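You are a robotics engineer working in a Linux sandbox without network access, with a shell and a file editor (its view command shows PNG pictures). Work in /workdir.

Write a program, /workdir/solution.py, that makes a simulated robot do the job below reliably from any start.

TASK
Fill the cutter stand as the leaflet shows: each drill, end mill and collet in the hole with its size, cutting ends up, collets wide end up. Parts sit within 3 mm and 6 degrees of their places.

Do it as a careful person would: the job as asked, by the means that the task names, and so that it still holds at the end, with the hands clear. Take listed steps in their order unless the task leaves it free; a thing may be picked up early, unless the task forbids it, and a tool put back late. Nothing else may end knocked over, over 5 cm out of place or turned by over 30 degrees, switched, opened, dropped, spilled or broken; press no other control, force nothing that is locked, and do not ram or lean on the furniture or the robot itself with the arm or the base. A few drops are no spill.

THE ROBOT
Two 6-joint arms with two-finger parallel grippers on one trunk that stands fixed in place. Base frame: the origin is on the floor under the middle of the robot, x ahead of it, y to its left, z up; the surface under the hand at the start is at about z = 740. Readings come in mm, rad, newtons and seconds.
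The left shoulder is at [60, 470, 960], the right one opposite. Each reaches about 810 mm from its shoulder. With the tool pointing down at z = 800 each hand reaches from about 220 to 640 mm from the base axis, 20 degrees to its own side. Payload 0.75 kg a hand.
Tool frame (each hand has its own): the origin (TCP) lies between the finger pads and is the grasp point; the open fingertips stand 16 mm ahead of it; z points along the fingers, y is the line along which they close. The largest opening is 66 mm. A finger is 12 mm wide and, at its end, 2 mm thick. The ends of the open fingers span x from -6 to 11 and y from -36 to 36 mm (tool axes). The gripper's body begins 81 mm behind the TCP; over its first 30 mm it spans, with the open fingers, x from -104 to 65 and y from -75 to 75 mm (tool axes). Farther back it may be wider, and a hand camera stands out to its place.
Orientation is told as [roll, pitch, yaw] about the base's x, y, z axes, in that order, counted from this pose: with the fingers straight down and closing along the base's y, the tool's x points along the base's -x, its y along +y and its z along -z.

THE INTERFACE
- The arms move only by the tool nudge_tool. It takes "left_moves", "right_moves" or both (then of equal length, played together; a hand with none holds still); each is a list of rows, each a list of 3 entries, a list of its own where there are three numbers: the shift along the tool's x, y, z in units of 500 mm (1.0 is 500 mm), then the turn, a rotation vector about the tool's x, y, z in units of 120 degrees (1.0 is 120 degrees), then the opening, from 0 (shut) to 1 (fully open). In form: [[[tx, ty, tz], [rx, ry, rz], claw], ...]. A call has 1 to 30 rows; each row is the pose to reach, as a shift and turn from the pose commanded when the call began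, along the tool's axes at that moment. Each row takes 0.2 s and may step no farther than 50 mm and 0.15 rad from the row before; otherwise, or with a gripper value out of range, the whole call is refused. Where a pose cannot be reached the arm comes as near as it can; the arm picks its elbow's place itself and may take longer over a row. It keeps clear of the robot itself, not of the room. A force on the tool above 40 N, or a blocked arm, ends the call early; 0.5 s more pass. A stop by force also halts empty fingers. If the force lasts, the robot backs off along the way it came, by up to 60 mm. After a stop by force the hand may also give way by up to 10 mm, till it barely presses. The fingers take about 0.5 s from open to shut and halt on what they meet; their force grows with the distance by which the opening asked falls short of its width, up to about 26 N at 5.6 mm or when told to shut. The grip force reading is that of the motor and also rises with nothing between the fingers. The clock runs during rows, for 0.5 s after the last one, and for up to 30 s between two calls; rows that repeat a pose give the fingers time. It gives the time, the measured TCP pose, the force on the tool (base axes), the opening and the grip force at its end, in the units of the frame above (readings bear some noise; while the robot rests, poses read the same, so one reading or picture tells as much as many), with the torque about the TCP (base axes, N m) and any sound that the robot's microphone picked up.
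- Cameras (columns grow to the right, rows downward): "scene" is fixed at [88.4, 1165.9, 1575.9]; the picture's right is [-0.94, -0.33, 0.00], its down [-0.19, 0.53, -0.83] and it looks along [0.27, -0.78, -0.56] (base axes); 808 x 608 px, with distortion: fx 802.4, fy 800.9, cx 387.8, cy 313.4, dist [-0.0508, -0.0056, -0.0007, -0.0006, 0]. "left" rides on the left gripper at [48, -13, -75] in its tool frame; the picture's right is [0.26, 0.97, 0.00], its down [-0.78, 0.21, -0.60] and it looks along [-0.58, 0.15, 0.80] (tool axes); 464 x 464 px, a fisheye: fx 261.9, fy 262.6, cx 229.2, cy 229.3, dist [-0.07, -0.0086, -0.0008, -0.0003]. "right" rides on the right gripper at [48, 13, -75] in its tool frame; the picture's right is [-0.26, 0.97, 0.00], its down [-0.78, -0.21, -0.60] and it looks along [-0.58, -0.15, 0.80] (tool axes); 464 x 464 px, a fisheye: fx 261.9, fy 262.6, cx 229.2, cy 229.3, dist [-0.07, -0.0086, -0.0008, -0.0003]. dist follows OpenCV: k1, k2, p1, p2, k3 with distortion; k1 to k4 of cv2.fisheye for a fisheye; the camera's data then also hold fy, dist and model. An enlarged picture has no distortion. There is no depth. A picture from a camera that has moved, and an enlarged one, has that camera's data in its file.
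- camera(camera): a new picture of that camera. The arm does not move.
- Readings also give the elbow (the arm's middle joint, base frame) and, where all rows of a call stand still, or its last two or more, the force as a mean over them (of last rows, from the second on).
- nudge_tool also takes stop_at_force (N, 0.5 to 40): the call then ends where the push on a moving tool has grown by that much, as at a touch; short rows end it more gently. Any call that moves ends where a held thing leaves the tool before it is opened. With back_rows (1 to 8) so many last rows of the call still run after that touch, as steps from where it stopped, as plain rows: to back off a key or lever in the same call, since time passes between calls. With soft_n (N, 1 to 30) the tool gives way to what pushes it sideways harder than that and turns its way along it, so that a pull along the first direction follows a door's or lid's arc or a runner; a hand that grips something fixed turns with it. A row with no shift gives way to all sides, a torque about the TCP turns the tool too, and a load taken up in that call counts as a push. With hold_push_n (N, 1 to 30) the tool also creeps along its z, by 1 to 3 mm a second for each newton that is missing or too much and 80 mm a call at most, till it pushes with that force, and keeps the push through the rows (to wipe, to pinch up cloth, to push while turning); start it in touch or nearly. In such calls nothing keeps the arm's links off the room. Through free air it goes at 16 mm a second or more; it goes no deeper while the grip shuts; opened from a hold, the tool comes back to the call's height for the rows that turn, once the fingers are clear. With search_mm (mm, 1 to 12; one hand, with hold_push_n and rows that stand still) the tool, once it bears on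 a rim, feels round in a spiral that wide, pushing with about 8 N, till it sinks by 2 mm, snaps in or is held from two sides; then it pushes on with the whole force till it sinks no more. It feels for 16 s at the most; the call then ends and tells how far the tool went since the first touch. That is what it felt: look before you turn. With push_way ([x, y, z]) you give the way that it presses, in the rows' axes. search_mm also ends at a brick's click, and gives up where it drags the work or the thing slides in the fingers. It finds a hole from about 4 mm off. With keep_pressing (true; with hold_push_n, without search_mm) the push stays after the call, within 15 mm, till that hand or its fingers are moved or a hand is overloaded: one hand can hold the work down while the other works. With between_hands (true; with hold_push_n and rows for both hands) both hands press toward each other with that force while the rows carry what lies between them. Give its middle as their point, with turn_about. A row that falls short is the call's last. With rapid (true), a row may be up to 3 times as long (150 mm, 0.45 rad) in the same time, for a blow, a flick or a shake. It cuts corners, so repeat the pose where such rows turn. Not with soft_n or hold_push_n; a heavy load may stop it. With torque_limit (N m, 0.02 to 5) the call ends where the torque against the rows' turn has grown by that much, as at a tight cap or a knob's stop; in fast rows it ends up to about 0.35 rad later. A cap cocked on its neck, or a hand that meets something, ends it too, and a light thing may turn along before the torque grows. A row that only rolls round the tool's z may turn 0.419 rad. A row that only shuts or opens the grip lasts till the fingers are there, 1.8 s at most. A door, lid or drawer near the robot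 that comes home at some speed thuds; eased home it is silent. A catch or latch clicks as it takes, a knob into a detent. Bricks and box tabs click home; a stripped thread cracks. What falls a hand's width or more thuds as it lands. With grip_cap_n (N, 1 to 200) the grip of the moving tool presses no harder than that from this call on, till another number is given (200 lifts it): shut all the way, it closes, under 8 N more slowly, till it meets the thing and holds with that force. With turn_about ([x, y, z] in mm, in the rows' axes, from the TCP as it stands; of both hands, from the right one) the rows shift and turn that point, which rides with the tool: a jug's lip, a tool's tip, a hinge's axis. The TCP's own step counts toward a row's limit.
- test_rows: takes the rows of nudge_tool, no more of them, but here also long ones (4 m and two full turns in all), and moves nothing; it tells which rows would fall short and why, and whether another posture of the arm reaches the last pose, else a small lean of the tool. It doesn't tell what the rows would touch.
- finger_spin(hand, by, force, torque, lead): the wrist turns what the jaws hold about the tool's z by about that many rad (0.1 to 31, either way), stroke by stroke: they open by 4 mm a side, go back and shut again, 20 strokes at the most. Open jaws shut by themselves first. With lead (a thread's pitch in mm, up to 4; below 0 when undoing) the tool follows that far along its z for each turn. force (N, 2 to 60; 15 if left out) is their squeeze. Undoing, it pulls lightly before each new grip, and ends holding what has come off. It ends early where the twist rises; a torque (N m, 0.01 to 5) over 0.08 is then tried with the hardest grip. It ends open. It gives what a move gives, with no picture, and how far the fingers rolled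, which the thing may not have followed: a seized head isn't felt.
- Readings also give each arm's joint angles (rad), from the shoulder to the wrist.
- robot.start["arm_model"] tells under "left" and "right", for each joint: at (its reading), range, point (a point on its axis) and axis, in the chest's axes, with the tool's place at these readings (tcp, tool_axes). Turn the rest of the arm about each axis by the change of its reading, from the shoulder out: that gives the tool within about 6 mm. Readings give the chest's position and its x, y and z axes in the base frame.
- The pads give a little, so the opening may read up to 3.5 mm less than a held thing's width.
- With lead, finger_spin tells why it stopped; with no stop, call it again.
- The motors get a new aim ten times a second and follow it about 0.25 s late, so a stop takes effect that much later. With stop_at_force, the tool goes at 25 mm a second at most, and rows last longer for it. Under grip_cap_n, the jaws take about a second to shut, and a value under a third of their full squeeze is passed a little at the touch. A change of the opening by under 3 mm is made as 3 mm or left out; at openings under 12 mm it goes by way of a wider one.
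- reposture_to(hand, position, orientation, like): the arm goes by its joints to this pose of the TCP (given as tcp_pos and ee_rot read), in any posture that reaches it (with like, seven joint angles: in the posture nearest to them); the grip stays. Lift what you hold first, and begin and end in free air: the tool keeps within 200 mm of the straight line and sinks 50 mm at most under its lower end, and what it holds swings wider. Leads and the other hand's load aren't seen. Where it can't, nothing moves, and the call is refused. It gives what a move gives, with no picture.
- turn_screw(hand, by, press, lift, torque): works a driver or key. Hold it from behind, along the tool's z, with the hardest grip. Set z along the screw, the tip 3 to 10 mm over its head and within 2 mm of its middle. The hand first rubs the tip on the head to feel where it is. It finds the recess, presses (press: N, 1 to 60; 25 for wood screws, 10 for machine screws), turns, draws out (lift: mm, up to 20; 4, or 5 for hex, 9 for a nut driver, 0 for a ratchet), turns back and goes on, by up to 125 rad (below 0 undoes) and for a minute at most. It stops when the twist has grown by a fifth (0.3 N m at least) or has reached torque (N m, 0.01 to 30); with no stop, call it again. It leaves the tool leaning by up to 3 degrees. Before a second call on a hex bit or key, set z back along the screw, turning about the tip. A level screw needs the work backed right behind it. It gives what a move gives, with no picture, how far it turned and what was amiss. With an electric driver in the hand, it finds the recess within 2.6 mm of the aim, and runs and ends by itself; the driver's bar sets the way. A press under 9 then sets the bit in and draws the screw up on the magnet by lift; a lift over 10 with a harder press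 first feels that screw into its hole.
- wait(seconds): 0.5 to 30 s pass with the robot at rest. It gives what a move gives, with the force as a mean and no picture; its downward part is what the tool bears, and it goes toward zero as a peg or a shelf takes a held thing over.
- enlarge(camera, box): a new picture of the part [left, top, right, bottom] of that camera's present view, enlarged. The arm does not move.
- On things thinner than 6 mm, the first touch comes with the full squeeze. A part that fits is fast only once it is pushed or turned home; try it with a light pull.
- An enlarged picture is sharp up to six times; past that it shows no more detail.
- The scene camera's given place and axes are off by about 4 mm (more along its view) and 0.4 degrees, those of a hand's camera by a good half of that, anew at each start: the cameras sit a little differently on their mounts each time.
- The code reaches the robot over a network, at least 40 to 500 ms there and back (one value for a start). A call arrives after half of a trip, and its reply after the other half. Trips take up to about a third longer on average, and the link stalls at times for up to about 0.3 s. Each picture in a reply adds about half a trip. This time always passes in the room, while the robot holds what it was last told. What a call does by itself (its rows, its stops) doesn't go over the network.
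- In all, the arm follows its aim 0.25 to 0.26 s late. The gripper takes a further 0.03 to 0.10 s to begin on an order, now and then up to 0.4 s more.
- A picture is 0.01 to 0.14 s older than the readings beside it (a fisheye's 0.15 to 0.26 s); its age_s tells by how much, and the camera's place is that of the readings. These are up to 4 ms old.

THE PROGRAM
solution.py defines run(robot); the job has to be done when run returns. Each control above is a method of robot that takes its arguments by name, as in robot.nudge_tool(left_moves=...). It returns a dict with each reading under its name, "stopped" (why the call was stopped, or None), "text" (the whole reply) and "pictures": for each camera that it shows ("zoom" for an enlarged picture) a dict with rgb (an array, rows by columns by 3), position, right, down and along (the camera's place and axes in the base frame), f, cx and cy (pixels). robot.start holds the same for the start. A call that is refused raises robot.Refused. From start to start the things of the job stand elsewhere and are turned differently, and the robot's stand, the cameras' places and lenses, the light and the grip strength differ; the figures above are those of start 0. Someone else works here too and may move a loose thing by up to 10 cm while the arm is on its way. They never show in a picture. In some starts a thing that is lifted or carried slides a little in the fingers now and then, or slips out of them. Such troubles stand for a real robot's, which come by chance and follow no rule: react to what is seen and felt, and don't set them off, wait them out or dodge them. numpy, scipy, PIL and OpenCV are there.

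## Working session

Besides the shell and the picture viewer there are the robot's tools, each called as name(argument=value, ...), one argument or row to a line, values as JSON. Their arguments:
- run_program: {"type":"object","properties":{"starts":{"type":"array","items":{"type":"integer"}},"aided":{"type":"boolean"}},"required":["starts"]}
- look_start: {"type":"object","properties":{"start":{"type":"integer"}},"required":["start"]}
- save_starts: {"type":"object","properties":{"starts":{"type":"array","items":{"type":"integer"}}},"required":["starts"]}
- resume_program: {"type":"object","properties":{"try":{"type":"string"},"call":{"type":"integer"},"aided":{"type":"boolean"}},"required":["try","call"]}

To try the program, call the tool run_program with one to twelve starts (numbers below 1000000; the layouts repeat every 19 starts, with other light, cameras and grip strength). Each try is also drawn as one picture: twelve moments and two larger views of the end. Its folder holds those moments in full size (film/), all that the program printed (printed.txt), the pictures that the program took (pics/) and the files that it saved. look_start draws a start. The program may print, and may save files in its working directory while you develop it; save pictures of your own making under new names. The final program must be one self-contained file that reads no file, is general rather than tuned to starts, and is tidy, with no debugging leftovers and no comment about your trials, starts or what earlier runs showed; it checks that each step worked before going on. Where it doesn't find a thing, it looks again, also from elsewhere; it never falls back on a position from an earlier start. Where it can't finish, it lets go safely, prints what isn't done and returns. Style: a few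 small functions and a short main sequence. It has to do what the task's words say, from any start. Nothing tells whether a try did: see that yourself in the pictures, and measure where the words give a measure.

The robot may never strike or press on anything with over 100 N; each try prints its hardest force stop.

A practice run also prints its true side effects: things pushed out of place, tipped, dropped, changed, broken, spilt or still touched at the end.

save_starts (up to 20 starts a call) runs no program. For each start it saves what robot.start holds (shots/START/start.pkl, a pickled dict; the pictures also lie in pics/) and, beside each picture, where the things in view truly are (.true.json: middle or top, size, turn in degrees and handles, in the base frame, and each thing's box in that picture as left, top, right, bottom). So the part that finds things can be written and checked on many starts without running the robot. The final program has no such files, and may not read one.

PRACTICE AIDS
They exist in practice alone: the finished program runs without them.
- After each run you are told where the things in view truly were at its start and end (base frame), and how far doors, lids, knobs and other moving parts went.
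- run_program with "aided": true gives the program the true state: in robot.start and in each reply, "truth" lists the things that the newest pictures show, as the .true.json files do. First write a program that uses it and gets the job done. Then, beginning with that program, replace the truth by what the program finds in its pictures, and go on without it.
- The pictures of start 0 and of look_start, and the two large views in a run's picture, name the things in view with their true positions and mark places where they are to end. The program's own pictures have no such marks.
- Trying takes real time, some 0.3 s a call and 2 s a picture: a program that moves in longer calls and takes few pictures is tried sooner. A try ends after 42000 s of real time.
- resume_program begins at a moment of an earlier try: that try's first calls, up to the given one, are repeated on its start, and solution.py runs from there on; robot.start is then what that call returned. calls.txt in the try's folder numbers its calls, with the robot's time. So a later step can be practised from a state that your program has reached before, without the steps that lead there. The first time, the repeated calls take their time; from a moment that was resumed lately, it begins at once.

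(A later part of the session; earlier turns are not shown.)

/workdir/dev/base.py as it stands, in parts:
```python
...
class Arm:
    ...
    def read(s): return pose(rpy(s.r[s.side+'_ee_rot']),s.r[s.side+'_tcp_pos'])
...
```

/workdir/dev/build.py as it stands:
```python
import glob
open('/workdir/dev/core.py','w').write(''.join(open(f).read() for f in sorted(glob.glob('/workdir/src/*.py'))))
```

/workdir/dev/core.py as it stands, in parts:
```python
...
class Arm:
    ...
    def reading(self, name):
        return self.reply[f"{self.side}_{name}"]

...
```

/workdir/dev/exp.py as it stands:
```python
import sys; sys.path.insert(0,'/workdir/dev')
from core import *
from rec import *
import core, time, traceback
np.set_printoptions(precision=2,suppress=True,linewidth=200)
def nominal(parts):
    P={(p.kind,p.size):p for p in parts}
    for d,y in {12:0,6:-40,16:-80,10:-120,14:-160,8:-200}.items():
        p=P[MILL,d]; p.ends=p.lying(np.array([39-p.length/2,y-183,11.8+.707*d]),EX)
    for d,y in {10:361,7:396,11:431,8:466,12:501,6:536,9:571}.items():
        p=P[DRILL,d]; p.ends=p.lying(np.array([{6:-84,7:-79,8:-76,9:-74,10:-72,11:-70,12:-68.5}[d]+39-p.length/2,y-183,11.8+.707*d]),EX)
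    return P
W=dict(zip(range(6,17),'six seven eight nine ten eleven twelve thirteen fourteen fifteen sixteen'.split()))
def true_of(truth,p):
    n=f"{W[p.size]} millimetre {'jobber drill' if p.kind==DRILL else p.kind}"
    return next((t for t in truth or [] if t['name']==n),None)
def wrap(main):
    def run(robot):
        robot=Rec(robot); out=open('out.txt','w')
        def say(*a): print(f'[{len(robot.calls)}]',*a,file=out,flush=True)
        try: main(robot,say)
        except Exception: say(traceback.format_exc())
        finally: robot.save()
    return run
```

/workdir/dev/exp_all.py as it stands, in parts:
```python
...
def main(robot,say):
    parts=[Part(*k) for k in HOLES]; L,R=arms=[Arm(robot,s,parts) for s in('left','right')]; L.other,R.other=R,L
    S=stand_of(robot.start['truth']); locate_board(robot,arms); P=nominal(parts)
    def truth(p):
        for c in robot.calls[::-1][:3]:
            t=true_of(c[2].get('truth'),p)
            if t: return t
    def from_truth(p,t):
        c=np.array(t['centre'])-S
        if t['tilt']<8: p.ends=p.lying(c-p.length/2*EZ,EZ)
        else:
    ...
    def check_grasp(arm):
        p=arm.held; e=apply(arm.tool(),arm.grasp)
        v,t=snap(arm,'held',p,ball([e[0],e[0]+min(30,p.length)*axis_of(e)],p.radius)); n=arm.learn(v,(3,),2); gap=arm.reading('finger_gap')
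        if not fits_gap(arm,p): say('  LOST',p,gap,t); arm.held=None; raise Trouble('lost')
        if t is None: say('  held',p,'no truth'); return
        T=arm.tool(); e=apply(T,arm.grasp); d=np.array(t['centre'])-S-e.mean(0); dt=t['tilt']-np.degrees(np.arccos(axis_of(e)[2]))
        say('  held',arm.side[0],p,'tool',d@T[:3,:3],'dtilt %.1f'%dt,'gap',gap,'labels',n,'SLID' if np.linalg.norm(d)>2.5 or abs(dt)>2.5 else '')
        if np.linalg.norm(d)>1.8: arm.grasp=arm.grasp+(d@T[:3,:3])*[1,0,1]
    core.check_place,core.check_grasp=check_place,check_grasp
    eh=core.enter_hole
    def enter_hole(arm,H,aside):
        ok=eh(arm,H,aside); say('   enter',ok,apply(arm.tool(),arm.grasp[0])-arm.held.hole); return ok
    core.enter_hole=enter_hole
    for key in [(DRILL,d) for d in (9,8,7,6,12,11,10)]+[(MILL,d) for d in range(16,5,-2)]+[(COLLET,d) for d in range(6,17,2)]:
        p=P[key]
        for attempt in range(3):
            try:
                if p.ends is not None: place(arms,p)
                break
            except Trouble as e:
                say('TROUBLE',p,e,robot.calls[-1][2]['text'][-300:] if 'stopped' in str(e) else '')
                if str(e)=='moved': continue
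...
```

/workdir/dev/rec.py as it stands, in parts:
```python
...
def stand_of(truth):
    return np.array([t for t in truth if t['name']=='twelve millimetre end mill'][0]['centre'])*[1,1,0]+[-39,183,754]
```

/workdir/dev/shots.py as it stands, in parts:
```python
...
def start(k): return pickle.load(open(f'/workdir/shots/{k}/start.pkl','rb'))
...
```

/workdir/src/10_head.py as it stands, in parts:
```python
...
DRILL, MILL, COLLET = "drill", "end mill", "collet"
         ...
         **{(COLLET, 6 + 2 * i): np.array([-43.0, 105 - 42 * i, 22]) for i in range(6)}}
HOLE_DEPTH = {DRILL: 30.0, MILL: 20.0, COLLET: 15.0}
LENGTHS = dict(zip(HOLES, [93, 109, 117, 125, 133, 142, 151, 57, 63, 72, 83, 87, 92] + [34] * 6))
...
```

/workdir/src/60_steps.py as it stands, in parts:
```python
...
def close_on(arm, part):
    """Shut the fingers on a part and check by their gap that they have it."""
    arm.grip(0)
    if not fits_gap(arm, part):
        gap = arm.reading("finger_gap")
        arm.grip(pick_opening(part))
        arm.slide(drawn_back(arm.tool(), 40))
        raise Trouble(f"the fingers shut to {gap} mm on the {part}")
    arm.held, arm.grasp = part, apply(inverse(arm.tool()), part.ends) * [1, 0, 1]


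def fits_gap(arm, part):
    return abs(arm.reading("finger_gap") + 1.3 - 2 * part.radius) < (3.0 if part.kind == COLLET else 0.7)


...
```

run_program(
  starts=[0,1],
  aided=true,
)

```text
start 0: the program ran to its end; ended at 691 s after 299 calls; force stops 0; side effects: new mill is still touched; picture: runs/011_start0/film.png
truly, at the start (base frame, mm): six millimetre collet middle [366.0, -21.0, 771.0], turned -143.0 degrees; eight millimetre collet middle [634.0, -175.0, 771.0], turned -105.0 degrees; ten millimetre collet middle [380.0, -80.0, 771.0], turned -90.0 degrees; twelve millimetre collet middle [388.0, -257.0, 771.0], turned -177.0 degrees; fourteen millimetre collet middle [487.0, -93.0, 771.0], turned 131.0 degrees; sixteen millimetre collet middle [380.0, -145.0, 771.0], turned -90.0 degrees; six millimetre end mill middle [548.0, -93.0, 770.0], turned -90.0 degrees; eight millimetre end mill middle [548.0, -253.0, 772.0], turned -90.0 degrees; ten millimetre end mill middle [548.0, -173.0, 773.0], turned -90.0 degrees; twelve millimetre end mill middle [548.0, -53.0, 774.0], turned -90.0 degrees; fourteen millimetre end mill middle [548.0, -213.0, 776.0], turned -90.0 degrees; sixteen millimetre end mill middle [548.0, -133.0, 777.0], turned -90.0 degrees; six millimetre jobber drill middle [464.0, 483.0, 770.0], turned -90.0 degrees; seven millimetre jobber drill middle [469.0, 343.0, 771.0], turned -90.0 degrees; eight millimetre jobber drill middle [472.0, 413.0, 772.0], turned -90.0 degrees; nine millimetre jobber drill middle [474.0, 518.0, 772.0], turned -90.0 degrees
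truly, at the end (base frame, mm): six millimetre collet middle [366.0, -21.0, 771.0], turned -143.0 degrees; eight millimetre collet middle [634.0, -175.0, 771.0], turned -105.0 degrees; ten millimetre collet middle [380.0, -80.0, 771.0], turned -90.0 degrees; twelve millimetre collet middle [388.0, -257.0, 771.0], turned -177.0 degrees; fourteen millimetre collet middle [487.0, -93.0, 771.0], turned 131.0 degrees; sixteen millimetre collet middle [380.0, -145.0, 771.0], turned -90.0 degrees; six millimetre end mill middle [548.0, -93.0, 770.0], turned -90.0 degrees; eight millimetre end mill middle [548.0, -253.0, 772.0], turned -90.0 degrees; ten millimetre end mill middle [548.0, -173.0, 773.0], turned -90.0 degrees; twelve millimetre end mill middle [548.0, -53.0, 774.0], turned -90.0 degrees; fourteen millimetre end mill middle [542.0, -215.0, 826.0], turned -90.0 degrees; sixteen millimetre end mill middle [392.0, 38.0, 762.0], turned 5.0 degrees; six millimetre jobber drill middle [567.0, 241.0, 820.0], turned -90.0 degrees; seven millimetre jobber drill middle [567.0, 204.0, 828.0], turned -90.0 degrees; eight millimetre jobber drill middle [567.0, 167.0, 832.0], turned -90.0 degrees; nine millimetre jobber drill middle [567.0, 130.0, 836.0], turned -90.0 degrees

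start 1: the program ran to its end; ended at 1657 s after 721 calls; force stops 0; side effects: none; picture: runs/011_start1/film.png
truly, at the start (base frame, mm): six millimetre collet middle [301.0, -327.0, 771.0], turned 175.0 degrees; eight millimetre collet middle [395.0, -245.0, 771.0], turned -90.0 degrees; ten millimetre collet middle [577.0, -218.0, 771.0], turned -22.0 degrees; twelve millimetre collet middle [576.0, -279.0, 771.0], turned -174.0 degrees; fourteen millimetre collet middle [349.0, -23.0, 771.0], turned 0.0 degrees; sixteen millimetre collet middle [330.0, -245.0, 771.0], turned -90.0 degrees; six millimetre end mill middle [498.0, -193.0, 770.0], turned -90.0 degrees; eight millimetre end mill middle [498.0, -353.0, 772.0], turned -90.0 degrees; ten millimetre end mill middle [498.0, -273.0, 773.0], turned -90.0 degrees; twelve millimetre end mill middle [498.0, -153.0, 774.0], turned -90.0 degrees; fourteen millimetre end mill middle [498.0, -313.0, 776.0], turned -90.0 degrees; sixteen millimetre end mill middle [498.0, -233.0, 777.0], turned -90.0 degrees; six millimetre jobber drill middle [414.0, 383.0, 770.0], turned -90.0 degrees; seven millimetre jobber drill middle [419.0, 243.0, 771.0], turned -90.0 degrees; eight millimetre jobber drill middle [422.0, 313.0, 772.0], turned -90.0 degrees; nine millimetre jobber drill middle [424.0, 418.0, 772.0], turned -90.0 degrees
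truly, at the end (base frame, mm): six millimetre collet middle [417.0, 135.0, 779.0], turned -135.0 degrees; eight millimetre collet middle [417.0, 93.0, 779.0], turned -55.0 degrees; ten millimetre collet middle [417.0, 51.0, 779.0], turned 8.0 degrees; twelve millimetre collet middle [417.0, 9.0, 779.0], turned -145.0 degrees; fourteen millimetre collet middle [417.0, -33.0, 779.0], turned 11.0 degrees; sixteen millimetre collet middle [417.0, -75.0, 779.0], turned -70.0 degrees; six millimetre end mill middle [467.0, 135.0, 798.0], turned -3.0 degrees; eight millimetre end mill middle [467.0, 93.0, 801.0], turned 155.0 degrees; ten millimetre end mill middle [467.0, 51.0, 806.0], turned -40.0 degrees; twelve millimetre end mill middle [467.0, 9.0, 811.0], turned -40.0 degrees; fourteen millimetre end mill middle [467.0, -33.0, 813.0], turned -113.0 degrees; sixteen millimetre end mill middle [467.0, -75.0, 816.0], turned -13.0 degrees; six millimetre jobber drill middle [517.0, 141.0, 820.0], turned -90.0 degrees; seven millimetre jobber drill middle [517.0, 104.0, 828.0], turned -95.0 degrees; eight millimetre jobber drill middle [517.0, 67.0, 832.0], turned -100.0 degrees; nine millimetre jobber drill middle [517.0, 30.0, 836.0], turned -95.0 degrees
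```

```bash
cd /workdir && tail -32 runs/011_start0/out.txt | cut -c1-220; echo ======; cut -c1-150 runs/011_start1/out.txt | grep -v "  pre \|  done " | head -120
```

```text
[132]   held l 8 mm drill tool [ 0.39 -0.7   0.85] dtilt 0.3 gap 6.8 labels True 
[134]    enter True [ 2.41  0.84 -5.78]
[139]   done l 8 mm drill [ 1.   0.  -0.5] 0 
[145]   pre l 7 mm drill [0.   0.   0.25] 90 
[154]   held l 7 mm drill tool [ 0.38 -1.15  0.65] dtilt -0.4 gap 5.8 labels True 
[156]    enter True [-0.57  0.89 -8.13]
[161]   done l 7 mm drill [ 1.   0.  -0.5] 0 
[166]   pre l 6 mm drill [ 1.    0.   -0.04] 90 
[175]   held l 6 mm drill tool [ 0.07 -1.29  0.68] dtilt -0.3 gap 5.0 labels True 
[177]    enter True [-0.61  1.32 -8.82]
[182]   done l 6 mm drill [ 1.   0.  -0.5] 0 
[188]   pre 12 mm drill no truth
[197]   held 12 mm drill no truth
[199]    enter True [ -0.33   0.96 -10.48]
[204]   done 12 mm drill no truth
[210]   pre 11 mm drill no truth
[219]   held 11 mm drill no truth
[221]    enter True [-0.19  1.01 -6.12]
[226]   done 11 mm drill no truth
[232]   pre l 10 mm drill [1.   0.   0.13] 90 
[241]   held l 10 mm drill tool [-0.25 -0.61  0.72] dtilt 0.4 gap 9.0 labels True 
[243]    enter True [ 0.34 -0.23 -5.51]
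[248]   done l 10 mm drill [ 1.   0.  -0.5] 0 
[254]   pre r 16 mm end mill [ 0.    0.   -0.11] 90 
[263]   held r 16 mm end mill tool [ 1.21 -1.08 -0.29] dtilt -0.3 gap 15.1 labels True 
[269]   offer l 16 mm end mill [ 1.18 -2.1  -1.34] 71 
[274] TROUBLE 16 mm end mill the fingers shut to 15.8 mm on the 16 mm end mill 
[281]   now {'name': 'sixteen millimetre end mill', 'centre': [392.0, 25.0, 898.0], 'size': [16.0, 16.0, 92.0], 'yaw': 6.0, 'tilt': 68, 'foot_top_z': [873.0, 923.0]}
[288]   pre r 14 mm end mill [0.  0.  0.3] 90 
[292] TROUBLE 14 mm end mill the hands cannot meet 
[299]   now {'name': 'fourteen millimetre end mill', 'centre': [542.0, -215.0, 826.0], 'size': [14.0, 14.0, 87.0], 'yaw': -90.0, 'tilt': 91, 'foot_top_z': [818.0, 835.0]}
[299] AGAIN the right arm finds no free way
======
[34] cal left 9 [ 1.21  1.74 -1.37]
[72] cal right 9 [ 0.64 -1.48 -1.57]
[105]   held l 9 mm drill tool [-0.06  1.05  1.05] dtilt -0.4 gap 7.8 labels True 
[108]    enter False [-0.41  1.92  1.99]
[112]   held l 9 mm drill tool [-1.06  0.64  1.19] dtilt 0.1 gap 7.8 labels True 
[115]    enter False [-0.08 -0.85  8.47]
[119]   held l 9 mm drill tool [0.01 1.32 1.03] dtilt 0.9 gap 7.8 labels True 
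[122]    enter False [0.16 1.67 8.48]
[126]   held l 9 mm drill tool [-0.72  0.94  0.99] dtilt 0.9 gap 7.8 labels True 
[129]    enter False [0.69 0.61 9.56]
[133]   held l 9 mm drill tool [-1.15  0.91  1.41] dtilt 0.9 gap 7.8 labels True 
[135]    enter True [ 1.06 -0.5  -4.99]
[155]   held l 8 mm drill tool [-0.49  1.19  2.19] dtilt -0.2 gap 6.7 labels False SLID
[157]    enter True [ 0.37 -0.96 -6.61]
[177]   held l 7 mm drill tool [-0.83  1.47  1.22] dtilt 0.4 gap 5.8 labels True 
[179]    enter True [ 0.32 -0.34 -7.17]
[199]   held l 6 mm drill tool [-0.64  1.03  2.12] dtilt -0.3 gap 4.8 labels False 
[201]    enter True [ 0.7  -1.05 -6.02]
[221]   held 12 mm drill no truth
[224]    enter False [-0.07  1.17  5.2 ]
[228]   held 12 mm drill no truth
[231]    enter False [0.26 0.08 7.87]
[235]   held 12 mm drill no truth
[237]    enter True [-0.27  0.07 -6.75]
[256]   held 11 mm drill no truth
[259]    enter False [0.09 0.25 5.88]
[263]   held 11 mm drill no truth
[266]    enter False [-0.54  1.19  5.75]
[270]   held 11 mm drill no truth
[273]    enter False [0.01 0.21 9.03]
[277]   held 11 mm drill no truth
[280]    enter False [-1.22  0.5   5.55]
[284]   held 11 mm drill no truth
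[286]    enter True [-0.06  0.21 -5.28]
[305]   held l 10 mm drill tool [-0.77  1.28  1.39] dtilt -0.5 gap 8.9 labels True 
[307]    enter True [ 0.32  0.18 -6.22]
[326]   held r 16 mm end mill tool [-2.55  0.58 -0.41] dtilt -0.1 gap 15.0 labels True SLID
[331]   offer l 16 mm end mill [-0.2  -0.46 -0.  ] 45 
[342]   held l 16 mm end mill tool [-1.25  1.25  2.65] dtilt -1.1 gap 15.3 labels True SLID
[345]    enter False [-0.14  1.39  8.57]
[349]   held l 16 mm end mill tool [0.06 0.94 0.08] dtilt 0.8 gap 15.2 labels True 
[352]    enter False [-0.74  2.38  5.42]
[356]   held l 16 mm end mill tool [ 0.25  1.47 -0.05] dtilt 0.8 gap 15.2 labels True 
[359]    enter False [0.08 0.95 8.58]
[363]   held l 16 mm end mill tool [-0.18  0.81 -0.03] dtilt 0.9 gap 15.2 labels True 
[366]    enter False [-0.48  3.14  6.56]
[370]   held l 16 mm end mill tool [-0.12  1.04 -0.68] dtilt 0.8 gap 15.2 labels True 
[372]    enter True [-0.06 -0.12 -6.48]
[392]   held r 14 mm end mill tool [-0.83  0.25 -1.68] dtilt 0.6 gap 13.1 labels True 
[394]    enter True [ 0.95  0.35 -5.71]
[414]   held r 12 mm end mill tool [-0.72 -0.35  0.13] dtilt -0.2 gap 10.9 labels True 
[421]   offer l 12 mm end mill [0.46 1.63 0.24] 71 
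[433]   held l 12 mm end mill tool [-1.    0.3  -0.29] dtilt 1.8 gap 11.0 labels True 
[436]    enter False [-0.58 -0.96  9.08]
[440]   held l 12 mm end mill tool [ 0.31  0.9  -0.71] dtilt 0.9 gap 11.0 labels True 
[442]    enter True [ 0.48  0.45 -7.67]
[462]   held r 10 mm end mill tool [-1.48  0.01  0.65] dtilt 0.7 gap 8.8 labels True 
[468]   offer l 10 mm end mill [-0.12  1.3  -0.06] 41 
[479]   held l 10 mm end mill tool [-1.34  1.6   0.69] dtilt 0.5 gap 8.4 labels True 
[481]    enter True [-0.68 -0.22 -7.09]
[501]   held r 8 mm end mill tool [-0.94 -0.31  1.13] dtilt 0.3 gap 6.8 labels True 
[507]   offer l 8 mm end mill [0.83 1.37 0.59] 26 
[520]   held l 8 mm end mill tool [-1.86  1.34  0.99] dtilt 0.4 gap 6.8 labels True 
[522]    enter True [ 0.82 -0.25 -6.77]
[541]   held r 6 mm end mill tool [-1.14  0.79  0.24] dtilt 0.3 gap 4.8 labels True 
[546]   offer l 6 mm end mill [0.34 0.2  0.64] 45 
[557]   held l 6 mm end mill tool [-1.01  1.28  1.09] dtilt -0.3 gap 4.8 labels True 
[559]    enter True [ 0.18 -0.62 -7.78]
[580]   held r 6 mm collet tool [-1.44  0.14  0.36] dtilt 3.0 gap 24.5 labels False SLID
[598]   held l 6 mm collet tool [-1.9   0.29  1.57] dtilt 1.5 gap 24.8 labels True 
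[600]    enter True [-0.74 -0.   -7.54]
[622]   held r 8 mm collet tool [-0.82 -0.17  0.58] dtilt 2.8 gap 24.6 labels True SLID
[624]    enter True [-1.16 -0.85 -8.73]
[646]   held r 10 mm collet tool [-0.98  0.59 -0.04] dtilt -0.4 gap 24.8 labels True 
[648]    enter True [ 0.79 -0.6  -7.33]
[670]   held r 12 mm collet tool [-1.6   0.63 -0.33] dtilt 2.6 gap 24.4 labels True SLID
[672]    enter True [ 0.74 -0.23 -7.3 ]
[691]   held r 14 mm collet tool [-0.77 -0.07  0.25] dtilt 3.3 gap 24.5 labels True SLID
[693]    enter True [-0.52 -0.05 -8.96]
[712]   held r 16 mm collet tool [-1.1   0.16  0.45] dtilt 3.0 gap 24.3 labels True SLID
[714]    enter True [-0.58  0.7  -8.63]
```

View /workdir/runs/011_start1/film.png

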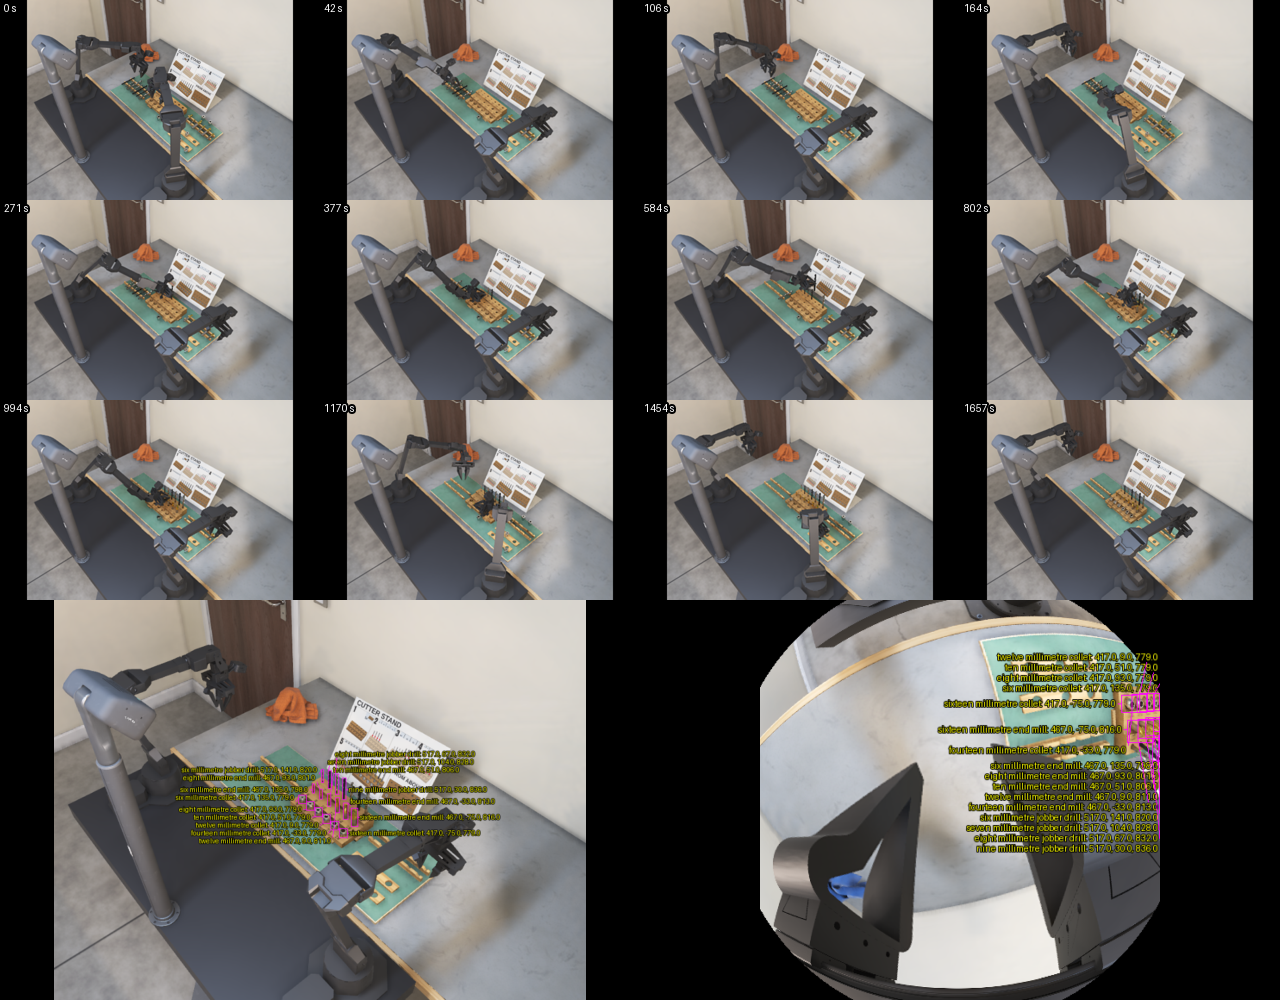

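```bash
cd /workdir && python3 - <<'E'
s=open('src/60_steps.py').read()
s=s.replace('''    if not fits_gap(arm, part):
        gap =''','''    if not fits_gap(arm, part, 3.0 if arm.other.held is part else 1.0):
        gap =''')
s=s.replace('''def fits_gap(arm, part):
    return abs(arm.reading("finger_gap") + 1.3 - 2 * part.radius) < (3.0 if part.kind == COLLET else 0.7)
''','''def fits_gap(arm, part, slack=2.5):
    return abs(arm.reading("finger_gap") + 1.2 - 2 * part.radius) < (3.0 if part.kind == COLLET else slack)
''')
open('src/60_steps.py','w').write(s)
s=open('src/10_head.py').read()
s=s.replace("{DRILL: 30.0, MILL: 20.0, COLLET: 15.0}","{DRILL: 30.5, MILL: 20.5, COLLET: 14.0}")
open('src/10_head.py','w').write(s)
s=open('dev/exp_all.py').read()
s=s.replace("S=stand_of(robot.start['truth']);","S=stand_of(robot.start['truth'])+[.6,0,0];")
s=s.replace("'SLID' if np.linalg.norm(d)>2.5 or abs(dt)>2.5 else ''","'SLID' if np.linalg.norm(d)>3.3 or abs(dt)>4 else ''")
s=s.replace("    core.enter_hole=enter_hole\n","""    core.enter_hole=lambda arm,H,aside: enter_hole(arm,H,np.append(np.random.randn(2)*.7,0))
""")
s=s.replace("if np.linalg.norm(d)>1.8: arm.grasp=arm.grasp+(d@T[:3,:3])*[1,0,1]","if np.linalg.norm(d)>1.8: arm.grasp=arm.grasp+(d@T[:3,:3])*[1,.7,1]")
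open('dev/exp_all.py','w').write(s)
E
python3 dev/build.py; cp dev/exp_all.py solution.py
```

```text
(no output)
```

run_program(
  starts=[2,3,5,7,14,31],
  aided=true,
)

```text
start 2: the program ran to its end; ended at 535 s after 242 calls; force stops 0; side effects: new drill is still touched; picture: runs/012_start2/film.png
truly, at the start (base frame, mm): six millimetre collet middle [313.0, -195.0, 771.0], turned 144.0 degrees; eight millimetre collet middle [345.0, -95.0, 771.0], turned -90.0 degrees; ten millimetre collet middle [287.0, 138.0, 771.0], turned -128.0 degrees; twelve millimetre collet middle [542.0, -202.0, 771.0], turned 84.0 degrees; fourteen millimetre collet middle [345.0, -30.0, 771.0], turned -90.0 degrees; sixteen millimetre collet middle [280.0, -95.0, 771.0], turned -90.0 degrees; six millimetre end mill middle [448.0, -43.0, 770.0], turned -90.0 degrees; eight millimetre end mill middle [448.0, -203.0, 772.0], turned -90.0 degrees; ten millimetre end mill middle [448.0, -123.0, 773.0], turned -90.0 degrees; twelve millimetre end mill middle [448.0, -3.0, 774.0], turned -90.0 degrees; fourteen millimetre end mill middle [448.0, -163.0, 776.0], turned -90.0 degrees; sixteen millimetre end mill middle [448.0, -83.0, 777.0], turned -90.0 degrees; six millimetre jobber drill middle [364.0, 533.0, 770.0], turned -90.0 degrees; seven millimetre jobber drill middle [369.0, 393.0, 771.0], turned -90.0 degrees; eight millimetre jobber drill middle [372.0, 463.0, 772.0], turned -90.0 degrees; nine millimetre jobber drill middle [374.0, 568.0, 772.0], turned -90.0 degrees
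truly, at the end (base frame, mm): six millimetre collet middle [313.0, -195.0, 771.0], turned 144.0 degrees; eight millimetre collet middle [345.0, -95.0, 771.0], turned -90.0 degrees; ten millimetre collet middle [287.0, 138.0, 771.0], turned -128.0 degrees; twelve millimetre collet middle [542.0, -202.0, 771.0], turned 84.0 degrees; fourteen millimetre collet middle [345.0, -30.0, 771.0], turned -90.0 degrees; sixteen millimetre collet middle [280.0, -95.0, 771.0], turned -90.0 degrees; six millimetre end mill middle [448.0, -43.0, 770.0], turned -90.0 degrees; eight millimetre end mill middle [448.0, -203.0, 772.0], turned -90.0 degrees; ten millimetre end mill middle [448.0, -123.0, 773.0], turned -90.0 degrees; twelve millimetre end mill middle [448.0, -3.0, 774.0], turned -90.0 degrees; fourteen millimetre end mill middle [448.0, -163.0, 776.0], turned -90.0 degrees; sixteen millimetre end mill middle [448.0, -83.0, 777.0], turned -90.0 degrees; six millimetre jobber drill middle [365.0, 533.0, 770.0], turned -90.0 degrees; seven millimetre jobber drill middle [369.0, 393.0, 771.0], turned -90.0 degrees; eight millimetre jobber drill middle [467.0, 218.0, 873.0], turned -91.0 degrees; nine millimetre jobber drill middle [467.0, 180.0, 836.0], turned -85.0 degrees

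start 3: the program ran to its end; ended at 1579 s after 666 calls; force stops 0; side effects: new mill is still touched; picture: runs/012_start3/film.png
truly, at the start (base frame, mm): six millimetre collet middle [330.0, -310.0, 771.0], turned -90.0 degrees; eight millimetre collet middle [568.0, -355.0, 771.0], turned -28.0 degrees; ten millimetre collet middle [346.0, -42.0, 771.0], turned 65.0 degrees; twelve millimetre collet middle [594.0, -276.0, 771.0], turned 62.0 degrees; fourteen millimetre collet middle [359.0, -205.0, 771.0], turned 134.0 degrees; sixteen millimetre collet middle [399.0, -352.0, 771.0], turned -59.0 degrees; six millimetre end mill middle [498.0, -193.0, 770.0], turned -90.0 degrees; eight millimetre end mill middle [498.0, -353.0, 772.0], turned -90.0 degrees; ten millimetre end mill middle [498.0, -273.0, 773.0], turned -90.0 degrees; twelve millimetre end mill middle [498.0, -153.0, 774.0], turned -90.0 degrees; fourteen millimetre end mill middle [498.0, -313.0, 776.0], turned -90.0 degrees; sixteen millimetre end mill middle [498.0, -233.0, 777.0], turned -90.0 degrees; six millimetre jobber drill middle [414.0, 383.0, 770.0], turned -90.0 degrees; seven millimetre jobber drill middle [419.0, 243.0, 771.0], turned -90.0 degrees; eight millimetre jobber drill middle [422.0, 313.0, 772.0], turned -90.0 degrees; nine millimetre jobber drill middle [424.0, 418.0, 772.0], turned -90.0 degrees
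truly, at the end (base frame, mm): six millimetre collet middle [330.0, -310.0, 771.0], turned -90.0 degrees; eight millimetre collet middle [568.0, -355.0, 771.0], turned -29.0 degrees; ten millimetre collet middle [346.0, -42.0, 771.0], turned 65.0 degrees; twelve millimetre collet middle [594.0, -276.0, 771.0], turned 62.0 degrees; fourteen millimetre collet middle [359.0, -205.0, 771.0], turned 134.0 degrees; sixteen millimetre collet middle [399.0, -352.0, 771.0], turned -59.0 degrees; six millimetre end mill middle [459.0, 149.0, 819.0], turned -94.0 degrees; eight millimetre end mill middle [467.0, 93.0, 801.0], turned -22.0 degrees; ten millimetre end mill middle [467.0, 51.0, 806.0], turned -13.0 degrees; twelve millimetre end mill middle [467.0, 9.0, 811.0], turned 6.0 degrees; fourteen millimetre end mill middle [467.0, -33.0, 813.0], turned -100.0 degrees; sixteen millimetre end mill middle [467.0, -75.0, 816.0], turned 95.0 degrees; six millimetre jobber drill middle [517.0, 141.0, 820.0], turned -92.0 degrees; seven millimetre jobber drill middle [517.0, 104.0, 828.0], turned -79.0 degrees; eight millimetre jobber drill middle [517.0, 67.0, 832.0], turned -100.0 degrees; nine millimetre jobber drill middle [517.0, 30.0, 836.0], turned -95.0 degrees

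start 5: the program ran to its end; ended at 1932 s after 891 calls; force stops 0; side effects: none; picture: runs/012_start5/film.png
truly, at the start (base frame, mm): six millimetre collet middle [380.0, -260.0, 771.0], turned -90.0 degrees; eight millimetre collet middle [445.0, -195.0, 771.0], turned -90.0 degrees; ten millimetre collet middle [380.0, -130.0, 771.0], turned -90.0 degrees; twelve millimetre collet middle [467.0, -310.0, 771.0], turned 6.0 degrees; fourteen millimetre collet middle [415.0, -84.0, 771.0], turned 167.0 degrees; sixteen millimetre collet middle [380.0, -195.0, 771.0], turned -90.0 degrees; six millimetre end mill middle [548.0, -143.0, 770.0], turned -90.0 degrees; eight millimetre end mill middle [548.0, -303.0, 772.0], turned -90.0 degrees; ten millimetre end mill middle [548.0, -223.0, 773.0], turned -90.0 degrees; twelve millimetre end mill middle [548.0, -103.0, 774.0], turned -90.0 degrees; fourteen millimetre end mill middle [548.0, -263.0, 776.0], turned -90.0 degrees; sixteen millimetre end mill middle [548.0, -183.0, 777.0], turned -90.0 degrees; six millimetre jobber drill middle [464.0, 433.0, 770.0], turned -90.0 degrees; seven millimetre jobber drill middle [469.0, 293.0, 771.0], turned -90.0 degrees; eight millimetre jobber drill middle [472.0, 363.0, 772.0], turned -90.0 degrees; nine millimetre jobber drill middle [474.0, 468.0, 772.0], turned -90.0 degrees
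truly, at the end (base frame, mm): six millimetre collet middle [467.0, 185.0, 779.0], turned -65.0 degrees; eight millimetre collet middle [468.0, 143.0, 779.0], turned -70.0 degrees; ten millimetre collet middle [467.0, 101.0, 779.0], turned -34.0 degrees; twelve millimetre collet middle [468.0, 59.0, 779.0], turned 36.0 degrees; fourteen millimetre collet middle [467.0, 17.0, 779.0], turned -153.0 degrees; sixteen millimetre collet middle [467.0, -25.0, 779.0], turned -70.0 degrees; six millimetre end mill middle [517.0, 185.0, 798.0], turned -3.0 degrees; eight millimetre end mill middle [518.0, 143.0, 801.0], turned -4.0 degrees; ten millimetre end mill middle [518.0, 101.0, 806.0], turned -29.0 degrees; twelve millimetre end mill middle [517.0, 59.0, 811.0], turned -51.0 degrees; fourteen millimetre end mill middle [518.0, 17.0, 813.0], turned -16.0 degrees; sixteen millimetre end mill middle [517.0, -25.0, 816.0], turned -6.0 degrees; six millimetre jobber drill middle [568.0, 191.0, 820.0], turned -90.0 degrees; seven millimetre jobber drill middle [568.0, 154.0, 828.0], turned -95.0 degrees; eight millimetre jobber drill middle [568.0, 117.0, 832.0], turned -99.0 degrees; nine millimetre jobber drill middle [567.0, 80.0, 836.0], turned -96.0 degrees

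start 7: the program ran to its end; ended at 1149 s after 543 calls; force stops 0; side effects: new mill is still touched; picture: runs/012_start7/film.png
truly, at the start (base frame, mm): six millimetre collet middle [420.0, -353.0, 771.0], turned -171.0 degrees; eight millimetre collet middle [445.0, -245.0, 771.0], turned -90.0 degrees; ten millimetre collet middle [474.0, -192.0, 771.0], turned -127.0 degrees; twelve millimetre collet middle [445.0, -310.0, 771.0], turned -90.0 degrees; fourteen millimetre collet middle [384.0, -89.0, 771.0], turned -21.0 degrees; sixteen millimetre collet middle [371.0, -356.0, 771.0], turned -165.0 degrees; six millimetre end mill middle [548.0, -193.0, 770.0], turned -90.0 degrees; ten millimetre end mill middle [548.0, -273.0, 773.0], turned -90.0 degrees; twelve millimetre end mill middle [548.0, -153.0, 774.0], turned -90.0 degrees; fourteen millimetre end mill middle [548.0, -313.0, 776.0], turned -90.0 degrees; sixteen millimetre end mill middle [548.0, -233.0, 777.0], turned -90.0 degrees; six millimetre jobber drill middle [464.0, 383.0, 770.0], turned -90.0 degrees; seven millimetre jobber drill middle [469.0, 243.0, 771.0], turned -90.0 degrees; eight millimetre jobber drill middle [472.0, 313.0, 772.0], turned -90.0 degrees; nine millimetre jobber drill middle [474.0, 418.0, 772.0], turned -90.0 degrees; ten millimetre jobber drill middle [476.0, 208.0, 773.0], turned -90.0 degrees
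truly, at the end (base frame, mm): six millimetre collet middle [420.0, -353.0, 771.0], turned -171.0 degrees; eight millimetre collet middle [445.0, -245.0, 771.0], turned -90.0 degrees; ten millimetre collet middle [474.0, -192.0, 771.0], turned -127.0 degrees; twelve millimetre collet middle [445.0, -310.0, 771.0], turned -90.0 degrees; fourteen millimetre collet middle [384.0, -89.0, 771.0], turned -21.0 degrees; sixteen millimetre collet middle [371.0, -356.0, 771.0], turned -165.0 degrees; six millimetre end mill middle [548.0, -193.0, 770.0], turned -90.0 degrees; ten millimetre end mill middle [391.0, -3.0, 902.0], turned 5.0 degrees; twelve millimetre end mill middle [517.0, 9.0, 811.0], turned -43.0 degrees; fourteen millimetre end mill middle [517.0, -33.0, 813.0], turned -5.0 degrees; sixteen millimetre end mill middle [517.0, -75.0, 816.0], turned 20.0 degrees; six millimetre jobber drill middle [567.0, 141.0, 820.0], turned -89.0 degrees; seven millimetre jobber drill middle [567.0, 104.0, 828.0], turned -102.0 degrees; eight millimetre jobber drill middle [567.0, 67.0, 832.0], turned -101.0 degrees; nine millimetre jobber drill middle [567.0, 30.0, 836.0], turned -101.0 degrees; ten millimetre jobber drill middle [567.0, -7.0, 840.0], turned -94.0 degrees

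start 14: the program ran to its end; ended at 1769 s after 757 calls; force stops 4, the hardest at 40 N; side effects: none; picture: runs/012_start14/film.png
truly, at the start (base frame, mm): six millimetre collet middle [430.0, -210.0, 771.0], turned -90.0 degrees; eight millimetre collet middle [495.0, -145.0, 771.0], turned -90.0 degrees; ten millimetre collet middle [437.0, 6.0, 771.0], turned -150.0 degrees; twelve millimetre collet middle [432.0, -258.0, 771.0], turned -54.0 degrees; fourteen millimetre collet middle [495.0, -80.0, 771.0], turned -90.0 degrees; sixteen millimetre collet middle [430.0, -145.0, 771.0], turned -90.0 degrees; six millimetre end mill middle [598.0, -93.0, 770.0], turned -90.0 degrees; eight millimetre end mill middle [598.0, -253.0, 772.0], turned -90.0 degrees; ten millimetre end mill middle [598.0, -173.0, 773.0], turned -90.0 degrees; twelve millimetre end mill middle [598.0, -53.0, 774.0], turned -90.0 degrees; fourteen millimetre end mill middle [598.0, -213.0, 776.0], turned -90.0 degrees; sixteen millimetre end mill middle [598.0, -133.0, 777.0], turned -90.0 degrees; six millimetre jobber drill middle [514.0, 483.0, 770.0], turned -90.0 degrees; seven millimetre jobber drill middle [519.0, 343.0, 771.0], turned -90.0 degrees; eight millimetre jobber drill middle [522.0, 413.0, 772.0], turned -90.0 degrees; nine millimetre jobber drill middle [524.0, 518.0, 772.0], turned -90.0 degrees
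truly, at the end (base frame, mm): six millimetre collet middle [414.0, 70.0, 771.0], turned -40.0 degrees; eight millimetre collet middle [415.0, -19.0, 771.0], turned -85.0 degrees; ten millimetre collet middle [437.0, 6.0, 771.0], turned -150.0 degrees; twelve millimetre collet middle [432.0, -258.0, 771.0], turned -54.0 degrees; fourteen millimetre collet middle [495.0, -80.0, 771.0], turned -90.0 degrees; sixteen millimetre collet middle [430.0, -145.0, 771.0], turned -90.0 degrees; six millimetre end mill middle [528.0, 277.0, 772.0], turned -79.0 degrees; eight millimetre end mill middle [567.0, 193.0, 801.0], turned 6.0 degrees; ten millimetre end mill middle [567.0, 151.0, 806.0], turned -37.0 degrees; twelve millimetre end mill middle [567.0, 109.0, 811.0], turned -6.0 degrees; fourteen millimetre end mill middle [567.0, 67.0, 813.0], turned -24.0 degrees; sixteen millimetre end mill middle [567.0, 25.0, 816.0], turned 5.0 degrees; six millimetre jobber drill middle [617.0, 241.0, 820.0], turned -89.0 degrees; seven millimetre jobber drill middle [617.0, 204.0, 828.0], turned -90.0 degrees; eight millimetre jobber drill middle [617.0, 167.0, 832.0], turned -95.0 degrees; nine millimetre jobber drill middle [617.0, 130.0, 836.0], turned -90.0 degrees

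start 31: the program ran to its end; ended at 618 s after 287 calls; force stops 0; side effects: new drill is still touched; picture: runs/012_start31/film.png
truly, at the start (base frame, mm): six millimetre collet middle [303.0, -243.0, 771.0], turned -80.0 degrees; eight millimetre collet middle [395.0, -145.0, 771.0], turned -90.0 degrees; ten millimetre collet middle [575.0, -117.0, 771.0], turned -143.0 degrees; twelve millimetre collet middle [395.0, -210.0, 771.0], turned -90.0 degrees; fourteen millimetre collet middle [321.0, 96.0, 771.0], turned 148.0 degrees; sixteen millimetre collet middle [330.0, -145.0, 771.0], turned -90.0 degrees; six millimetre end mill middle [498.0, -93.0, 770.0], turned -90.0 degrees; eight millimetre end mill middle [498.0, -253.0, 772.0], turned -90.0 degrees; ten millimetre end mill middle [498.0, -173.0, 773.0], turned -90.0 degrees; twelve millimetre end mill middle [498.0, -53.0, 774.0], turned -90.0 degrees; fourteen millimetre end mill middle [498.0, -213.0, 776.0], turned -90.0 degrees; sixteen millimetre end mill middle [498.0, -133.0, 777.0], turned -90.0 degrees; six millimetre jobber drill middle [414.0, 483.0, 770.0], turned -90.0 degrees; seven millimetre jobber drill middle [419.0, 343.0, 771.0], turned -90.0 degrees; eight millimetre jobber drill middle [422.0, 413.0, 772.0], turned -90.0 degrees; nine millimetre jobber drill middle [424.0, 518.0, 772.0], turned -90.0 degrees
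truly, at the end (base frame, mm): six millimetre collet middle [303.0, -243.0, 771.0], turned -80.0 degrees; eight millimetre collet middle [395.0, -145.0, 771.0], turned -90.0 degrees; ten millimetre collet middle [575.0, -117.0, 771.0], turned -144.0 degrees; twelve millimetre collet middle [395.0, -210.0, 771.0], turned -90.0 degrees; fourteen millimetre collet middle [321.0, 96.0, 771.0], turned 148.0 degrees; sixteen millimetre collet middle [330.0, -145.0, 771.0], turned -90.0 degrees; six millimetre end mill middle [498.0, -93.0, 770.0], turned -90.0 degrees; eight millimetre end mill middle [498.0, -253.0, 772.0], turned -90.0 degrees; ten millimetre end mill middle [498.0, -173.0, 773.0], turned -90.0 degrees; twelve millimetre end mill middle [498.0, -53.0, 774.0], turned -90.0 degrees; fourteen millimetre end mill middle [498.0, -213.0, 776.0], turned -90.0 degrees; sixteen millimetre end mill middle [498.0, -133.0, 777.0], turned -90.0 degrees; six millimetre jobber drill middle [415.0, 483.0, 770.0], turned -90.0 degrees; eight millimetre jobber drill middle [517.0, 168.0, 872.0], turned -100.0 degrees; nine millimetre jobber drill middle [517.0, 130.0, 836.0], turned -88.0 degrees; ten millimetre jobber drill middle [427.0, 308.0, 773.0], turned -90.0 degrees
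```

```bash
cd /workdir; for k in 2 31; do echo "== $k"; tail -n 22 runs/012_start$k/out.txt | cut -c1-170; done; for k in 3 5 7 14; do echo "== $k"; grep -E "SLID|MOVED|LOST|TROUBLE|AGAIN|now|Error" runs/012_start$k/out.txt | cut -c1-230; grep -c "enter True" runs/012_start$k/out.txt;  grep -c "enter False" runs/012_start$k/out.txt; done
```

```text
== 2
[172]    enter False [-0.64 -0.77 10.42]
[176]   held l 8 mm drill tool [ 0.76  0.28 -0.46] dtilt 15.9 gap 6.8 labels True SLID
[179]    enter False [-1.18 -1.01  9.73]
[179] TROUBLE 8 mm drill the 8 mm drill does not go into its hole 
[186]   now {'name': 'eight millimetre jobber drill', 'centre': [465.0, 216.0, 897.0], 'size': [8.0, 8.0, 117.0], 'yaw': -90.0, 'tilt': 17, 'foot_top_z': [840.0, 954.0]}
[190]   held l 8 mm drill tool [ 0.63  0.21 -0.6 ] dtilt 16.8 gap 6.8 labels True SLID
[193]    enter False [-0.5  -1.98 10.27]
[197]   held l 8 mm drill tool [ 0.72  0.12 -0.52] dtilt 18.9 gap 6.8 labels True SLID
[200]    enter False [0.82 0.4  8.36]
[204]   held l 8 mm drill tool [ 0.38  0.46 -1.26] dtilt 20.7 gap 6.8 labels True SLID
[207]    enter False [ 0.24 -0.12 10.56]
[211]   held l 8 mm drill tool [ 0.36 -0.07 -1.71] dtilt 20.8 gap 6.8 labels False SLID
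[214]    enter False [-1.53  1.12  8.26]
[218]   held l 8 mm drill tool [ 0.37  0.44 -0.75] dtilt 21.9 gap 6.8 labels False SLID
[221]    enter False [2.02 0.54 9.47]
[225]   held l 8 mm drill tool [-0.23 -0.11 -1.62] dtilt 23.7 gap 6.8 labels True SLID
[228]    enter False [ 0.3  -0.51  8.66]
[232]   held l 8 mm drill tool [ 0.11 -0.15 -1.92] dtilt 23.7 gap 6.8 labels True SLID
[235]    enter False [-0.33 -0.38  9.13]
[239]   held l 8 mm drill tool [-0.09  0.76 -0.03] dtilt 24.7 gap 6.8 labels True SLID
[242]    enter False [ 0.67  0.66 10.33]
[242] AGAIN the 8 mm drill does not go into its hole
== 31
[217]    enter False [ 1.76 -1.22 11.  ]
[221]   held l 8 mm drill tool [-0.57  0.09 -0.46] dtilt 8.8 gap 6.7 labels False SLID
[224]    enter False [ 1.34  0.67 10.31]
[224] TROUBLE 8 mm drill the 8 mm drill does not go into its hole 
[231]   now {'name': 'eight millimetre jobber drill', 'centre': [517.0, 167.0, 897.0], 'size': [8.0, 8.0, 117.0], 'yaw': -101.0, 'tilt': 10, 'foot_top_z': [839.0, 956.0]}
[235]   held l 8 mm drill tool [-0.27  0.48  0.59] dtilt 8.9 gap 6.7 labels False SLID
[238]    enter False [ 2.15 -1.8  10.31]
[242]   held l 8 mm drill tool [-0.32  0.07  0.51] dtilt 8.8 gap 6.7 labels False SLID
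[245]    enter False [ 1.94 -2.67 10.8 ]
[249]   held l 8 mm drill tool [-0.07  0.07  0.64] dtilt 10.9 gap 6.7 labels False SLID
[252]    enter False [-0.1   1.23  8.81]
[256]   held l 8 mm drill tool [-0.66 -0.01  0.69] dtilt 11.7 gap 6.7 labels False SLID
[259]    enter False [ 0.49 -0.01  9.61]
[263]   held l 8 mm drill tool [-0.49  0.26  0.05] dtilt 12.8 gap 6.7 labels False SLID
[266]    enter False [-0.14 -0.73 10.49]
[270]   held l 8 mm drill tool [-0.43  0.25  1.15] dtilt 13.9 gap 6.7 labels False SLID
[273]    enter False [ 0.52 -0.48 10.2 ]
[277]   held l 8 mm drill tool [-0.59  0.06  1.02] dtilt 14.8 gap 6.7 labels False SLID
[280]    enter False [ 0.91 -0.81  8.98]
[284]   held l 8 mm drill tool [-0.46 -0.52  0.56] dtilt 15.6 gap 6.7 labels False SLID
[287]    enter False [-0.26  0.34  9.82]
[287] AGAIN the 8 mm drill does not go into its hole
== 3
[610]   held l 6 mm end mill tool [-0.31  0.55 -0.14] dtilt 5.5 gap 4.8 labels True SLID
[617]   held l 6 mm end mill tool [-0.09 -0.07 -0.96] dtilt 7.6 gap 4.8 labels True SLID
[624]   held l 6 mm end mill tool [ 0.36  0.42 -2.37] dtilt 10.9 gap 4.8 labels True SLID
[631]   held l 6 mm end mill tool [-0.17 -0.52 -0.28] dtilt 13.9 gap 4.8 labels True SLID
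[638]   held l 6 mm end mill tool [ 0.75 -0.06 -1.76] dtilt 16.8 gap 4.8 labels True SLID
[641] TROUBLE 6 mm end mill the 6 mm end mill does not go into its hole 
[648]   now {'name': 'six millimetre end mill', 'centre': [464.0, 136.0, 853.0], 'size': [6.0, 6.0, 57.0], 'yaw': -54.0, 'tilt': 23, 'foot_top_z': [825.0, 881.0]}
[652]   held l 6 mm end mill tool [ 0.08 -0.26 -1.63] dtilt 22.9 gap 4.8 labels True SLID
[659]   held l 6 mm end mill tool [ 0.78 -0.24 -1.65] dtilt 24.9 gap 4.8 labels True SLID
12
28
== 5
[158] TROUBLE 9 mm drill the 9 mm drill does not go into its hole 
[165]   now {'name': 'nine millimetre jobber drill', 'centre': [565.0, 80.0, 897.0], 'size': [9.0, 9.0, 125.0], 'yaw': -95.0, 'tilt': 1, 'foot_top_z': [834.0, 959.0]}
[376] TROUBLE 11 mm drill the 11 mm drill does not go into its hole 
[383]   now None
[728] TROUBLE 6 mm collet moved 
[774] TROUBLE 8 mm collet moved 
19
31
== 7
[409] TROUBLE 16 mm end mill the 16 mm end mill does not go into its hole 
[416]   now {'name': 'sixteen millimetre end mill', 'centre': [515.0, -74.0, 871.0], 'size': [16.0, 16.0, 92.0], 'yaw': 20.0, 'tilt': 1, 'foot_top_z': [825.0, 918.0]}
[536] TROUBLE 10 mm end mill the fingers shut to 0.0 mm on the 10 mm end mill 
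[543]   now {'name': 'ten millimetre end mill', 'centre': [391.0, -3.0, 902.0], 'size': [10.0, 10.0, 72.0], 'yaw': 5.0, 'tilt': 72, 'foot_top_z': [886.0, 918.0]}
[543] AGAIN the right arm finds no free way
10
20
== 14
[561]   held l 6 mm end mill tool [ 1.56  0.16 -1.83] dtilt 8.5 gap 5.0 labels True SLID
[568]   held l 6 mm end mill tool [-0.11  0.25 -0.65] dtilt 10.8 gap 5.0 labels True SLID
[575]   held l 6 mm end mill tool [ 0.11  0.22 -1.39] dtilt 12.7 gap 5.0 labels True SLID
[582]   held l 6 mm end mill tool [ 0.45  0.36 -1.5 ] dtilt 15.9 gap 5.0 labels True SLID
[585] TROUBLE 6 mm end mill the 6 mm end mill does not go into its hole 
[592]   now {'name': 'six millimetre end mill', 'centre': [565.0, 233.0, 858.0], 'size': [6.0, 6.0, 57.0], 'yaw': 2.0, 'tilt': 21, 'foot_top_z': [830.0, 885.0]}
[596]   held l 6 mm end mill tool [ 1.1   0.01 -3.11] dtilt 21.8 gap 5.0 labels True SLID
[607]   done l 6 mm end mill [-38.6  42.  -26. ] 58 MOVED {'name': 'six millimetre end mill', 'centre': [528.0, 277.0, 772.0], 'size': [6.0, 6.0, 57.0], 'yaw': -79.0, 'tilt': 58, 'foot_top_z': [754.0, 790.0]}
[622]   held r 6 mm collet tool [-0.52 -0.43 -0.52] dtilt 4.2 gap 24.8 labels False SLID
[632]   pre l 6 mm collet [4.4 0.  0. ] 0 MOVED {'name': 'six millimetre collet', 'centre': [414.0, 70.0, 771.0], 'size': [26.0, 26.0, 34.0], 'yaw': -40.0, 'tilt': 0, 'foot_top_z': [754.0, 788.0]}
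[632] TROUBLE 6 mm collet moved 
[652] TROUBLE 6 mm collet the fingers shut to 0.0 mm on the 6 mm collet 
[659]   now {'name': 'six millimetre collet', 'centre': [414.0, 70.0, 771.0], 'size': [26.0, 26.0, 34.0], 'yaw': -40.0, 'tilt': 0, 'foot_top_z': [754.0, 788.0]}
[680] TROUBLE 6 mm collet the fingers shut to 0.0 mm on the 6 mm collet 
[687]   now {'name': 'six millimetre collet', 'centre': [414.0, 70.0, 771.0], 'size': [26.0, 26.0, 34.0], 'yaw': -40.0, 'tilt': 0, 'foot_top_z': [754.0, 788.0]}
[701]   held r 8 mm collet tool [-1.2  -0.18 -0.36] dtilt 7.4 gap 25.1 labels False SLID
[711]   pre l 8 mm collet [5.4 1.  0. ] 0 MOVED {'name': 'eight millimetre collet', 'centre': [415.0, -19.0, 771.0], 'size': [26.0, 26.0, 34.0], 'yaw': -85.0, 'tilt': 0, 'foot_top_z': [754.0, 788.0]}
[711] TROUBLE 8 mm collet moved 
[720] TROUBLE 8 mm collet the left arm stopped: stopped in row 10 (left hand): the force on the tool passed its limit at 40 N (the readings are from after the stop); the commanded pose is now the measured one 2]
stopped in row 10 (left hand): the force on the tool passed its limit at 40 N (the readings are from after the stop); the commanded pose is now the measured one
[727]   now {'name': 'eight millimetre collet', 'centre': [415.0, -19.0, 771.0], 'size': [26.0, 26.0, 34.0], 'yaw': -85.0, 'tilt': 0, 'foot_top_z': [754.0, 788.0]}
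[731] TROUBLE 8 mm collet the left arm stopped: stopped in row 7 (left hand): the force on the tool passed its limit at 40 N (the readings are from after the stop); the commanded pose is now the measured one 71]
stopped in row 7 (left hand): the force on the tool passed its limit at 40 N (the readings are from after the stop); the commanded pose is now the measured one
[738]   now {'name': 'eight millimetre collet', 'centre': [415.0, -19.0, 771.0], 'size': [26.0, 26.0, 34.0], 'yaw': -85.0, 'tilt': 0, 'foot_top_z': [754.0, 788.0]}
[754] TROUBLE 10 mm collet the left arm stopped: stopped in row 6 (left hand): the force on the tool passed its limit at 40 N (the readings are from after the stop); the commanded pose is now the measured one 47]
stopped in row 6 (left hand): the force on the tool passed its limit at 40 N (the readings are from after the stop); the commanded pose is now the measured one
[757] AGAIN the left arm stopped: stopped in row 2 (left hand): the force on the tool passed its limit at 40 N (the readings are from after the stop); the commanded pose is now the measured one
13
17
```

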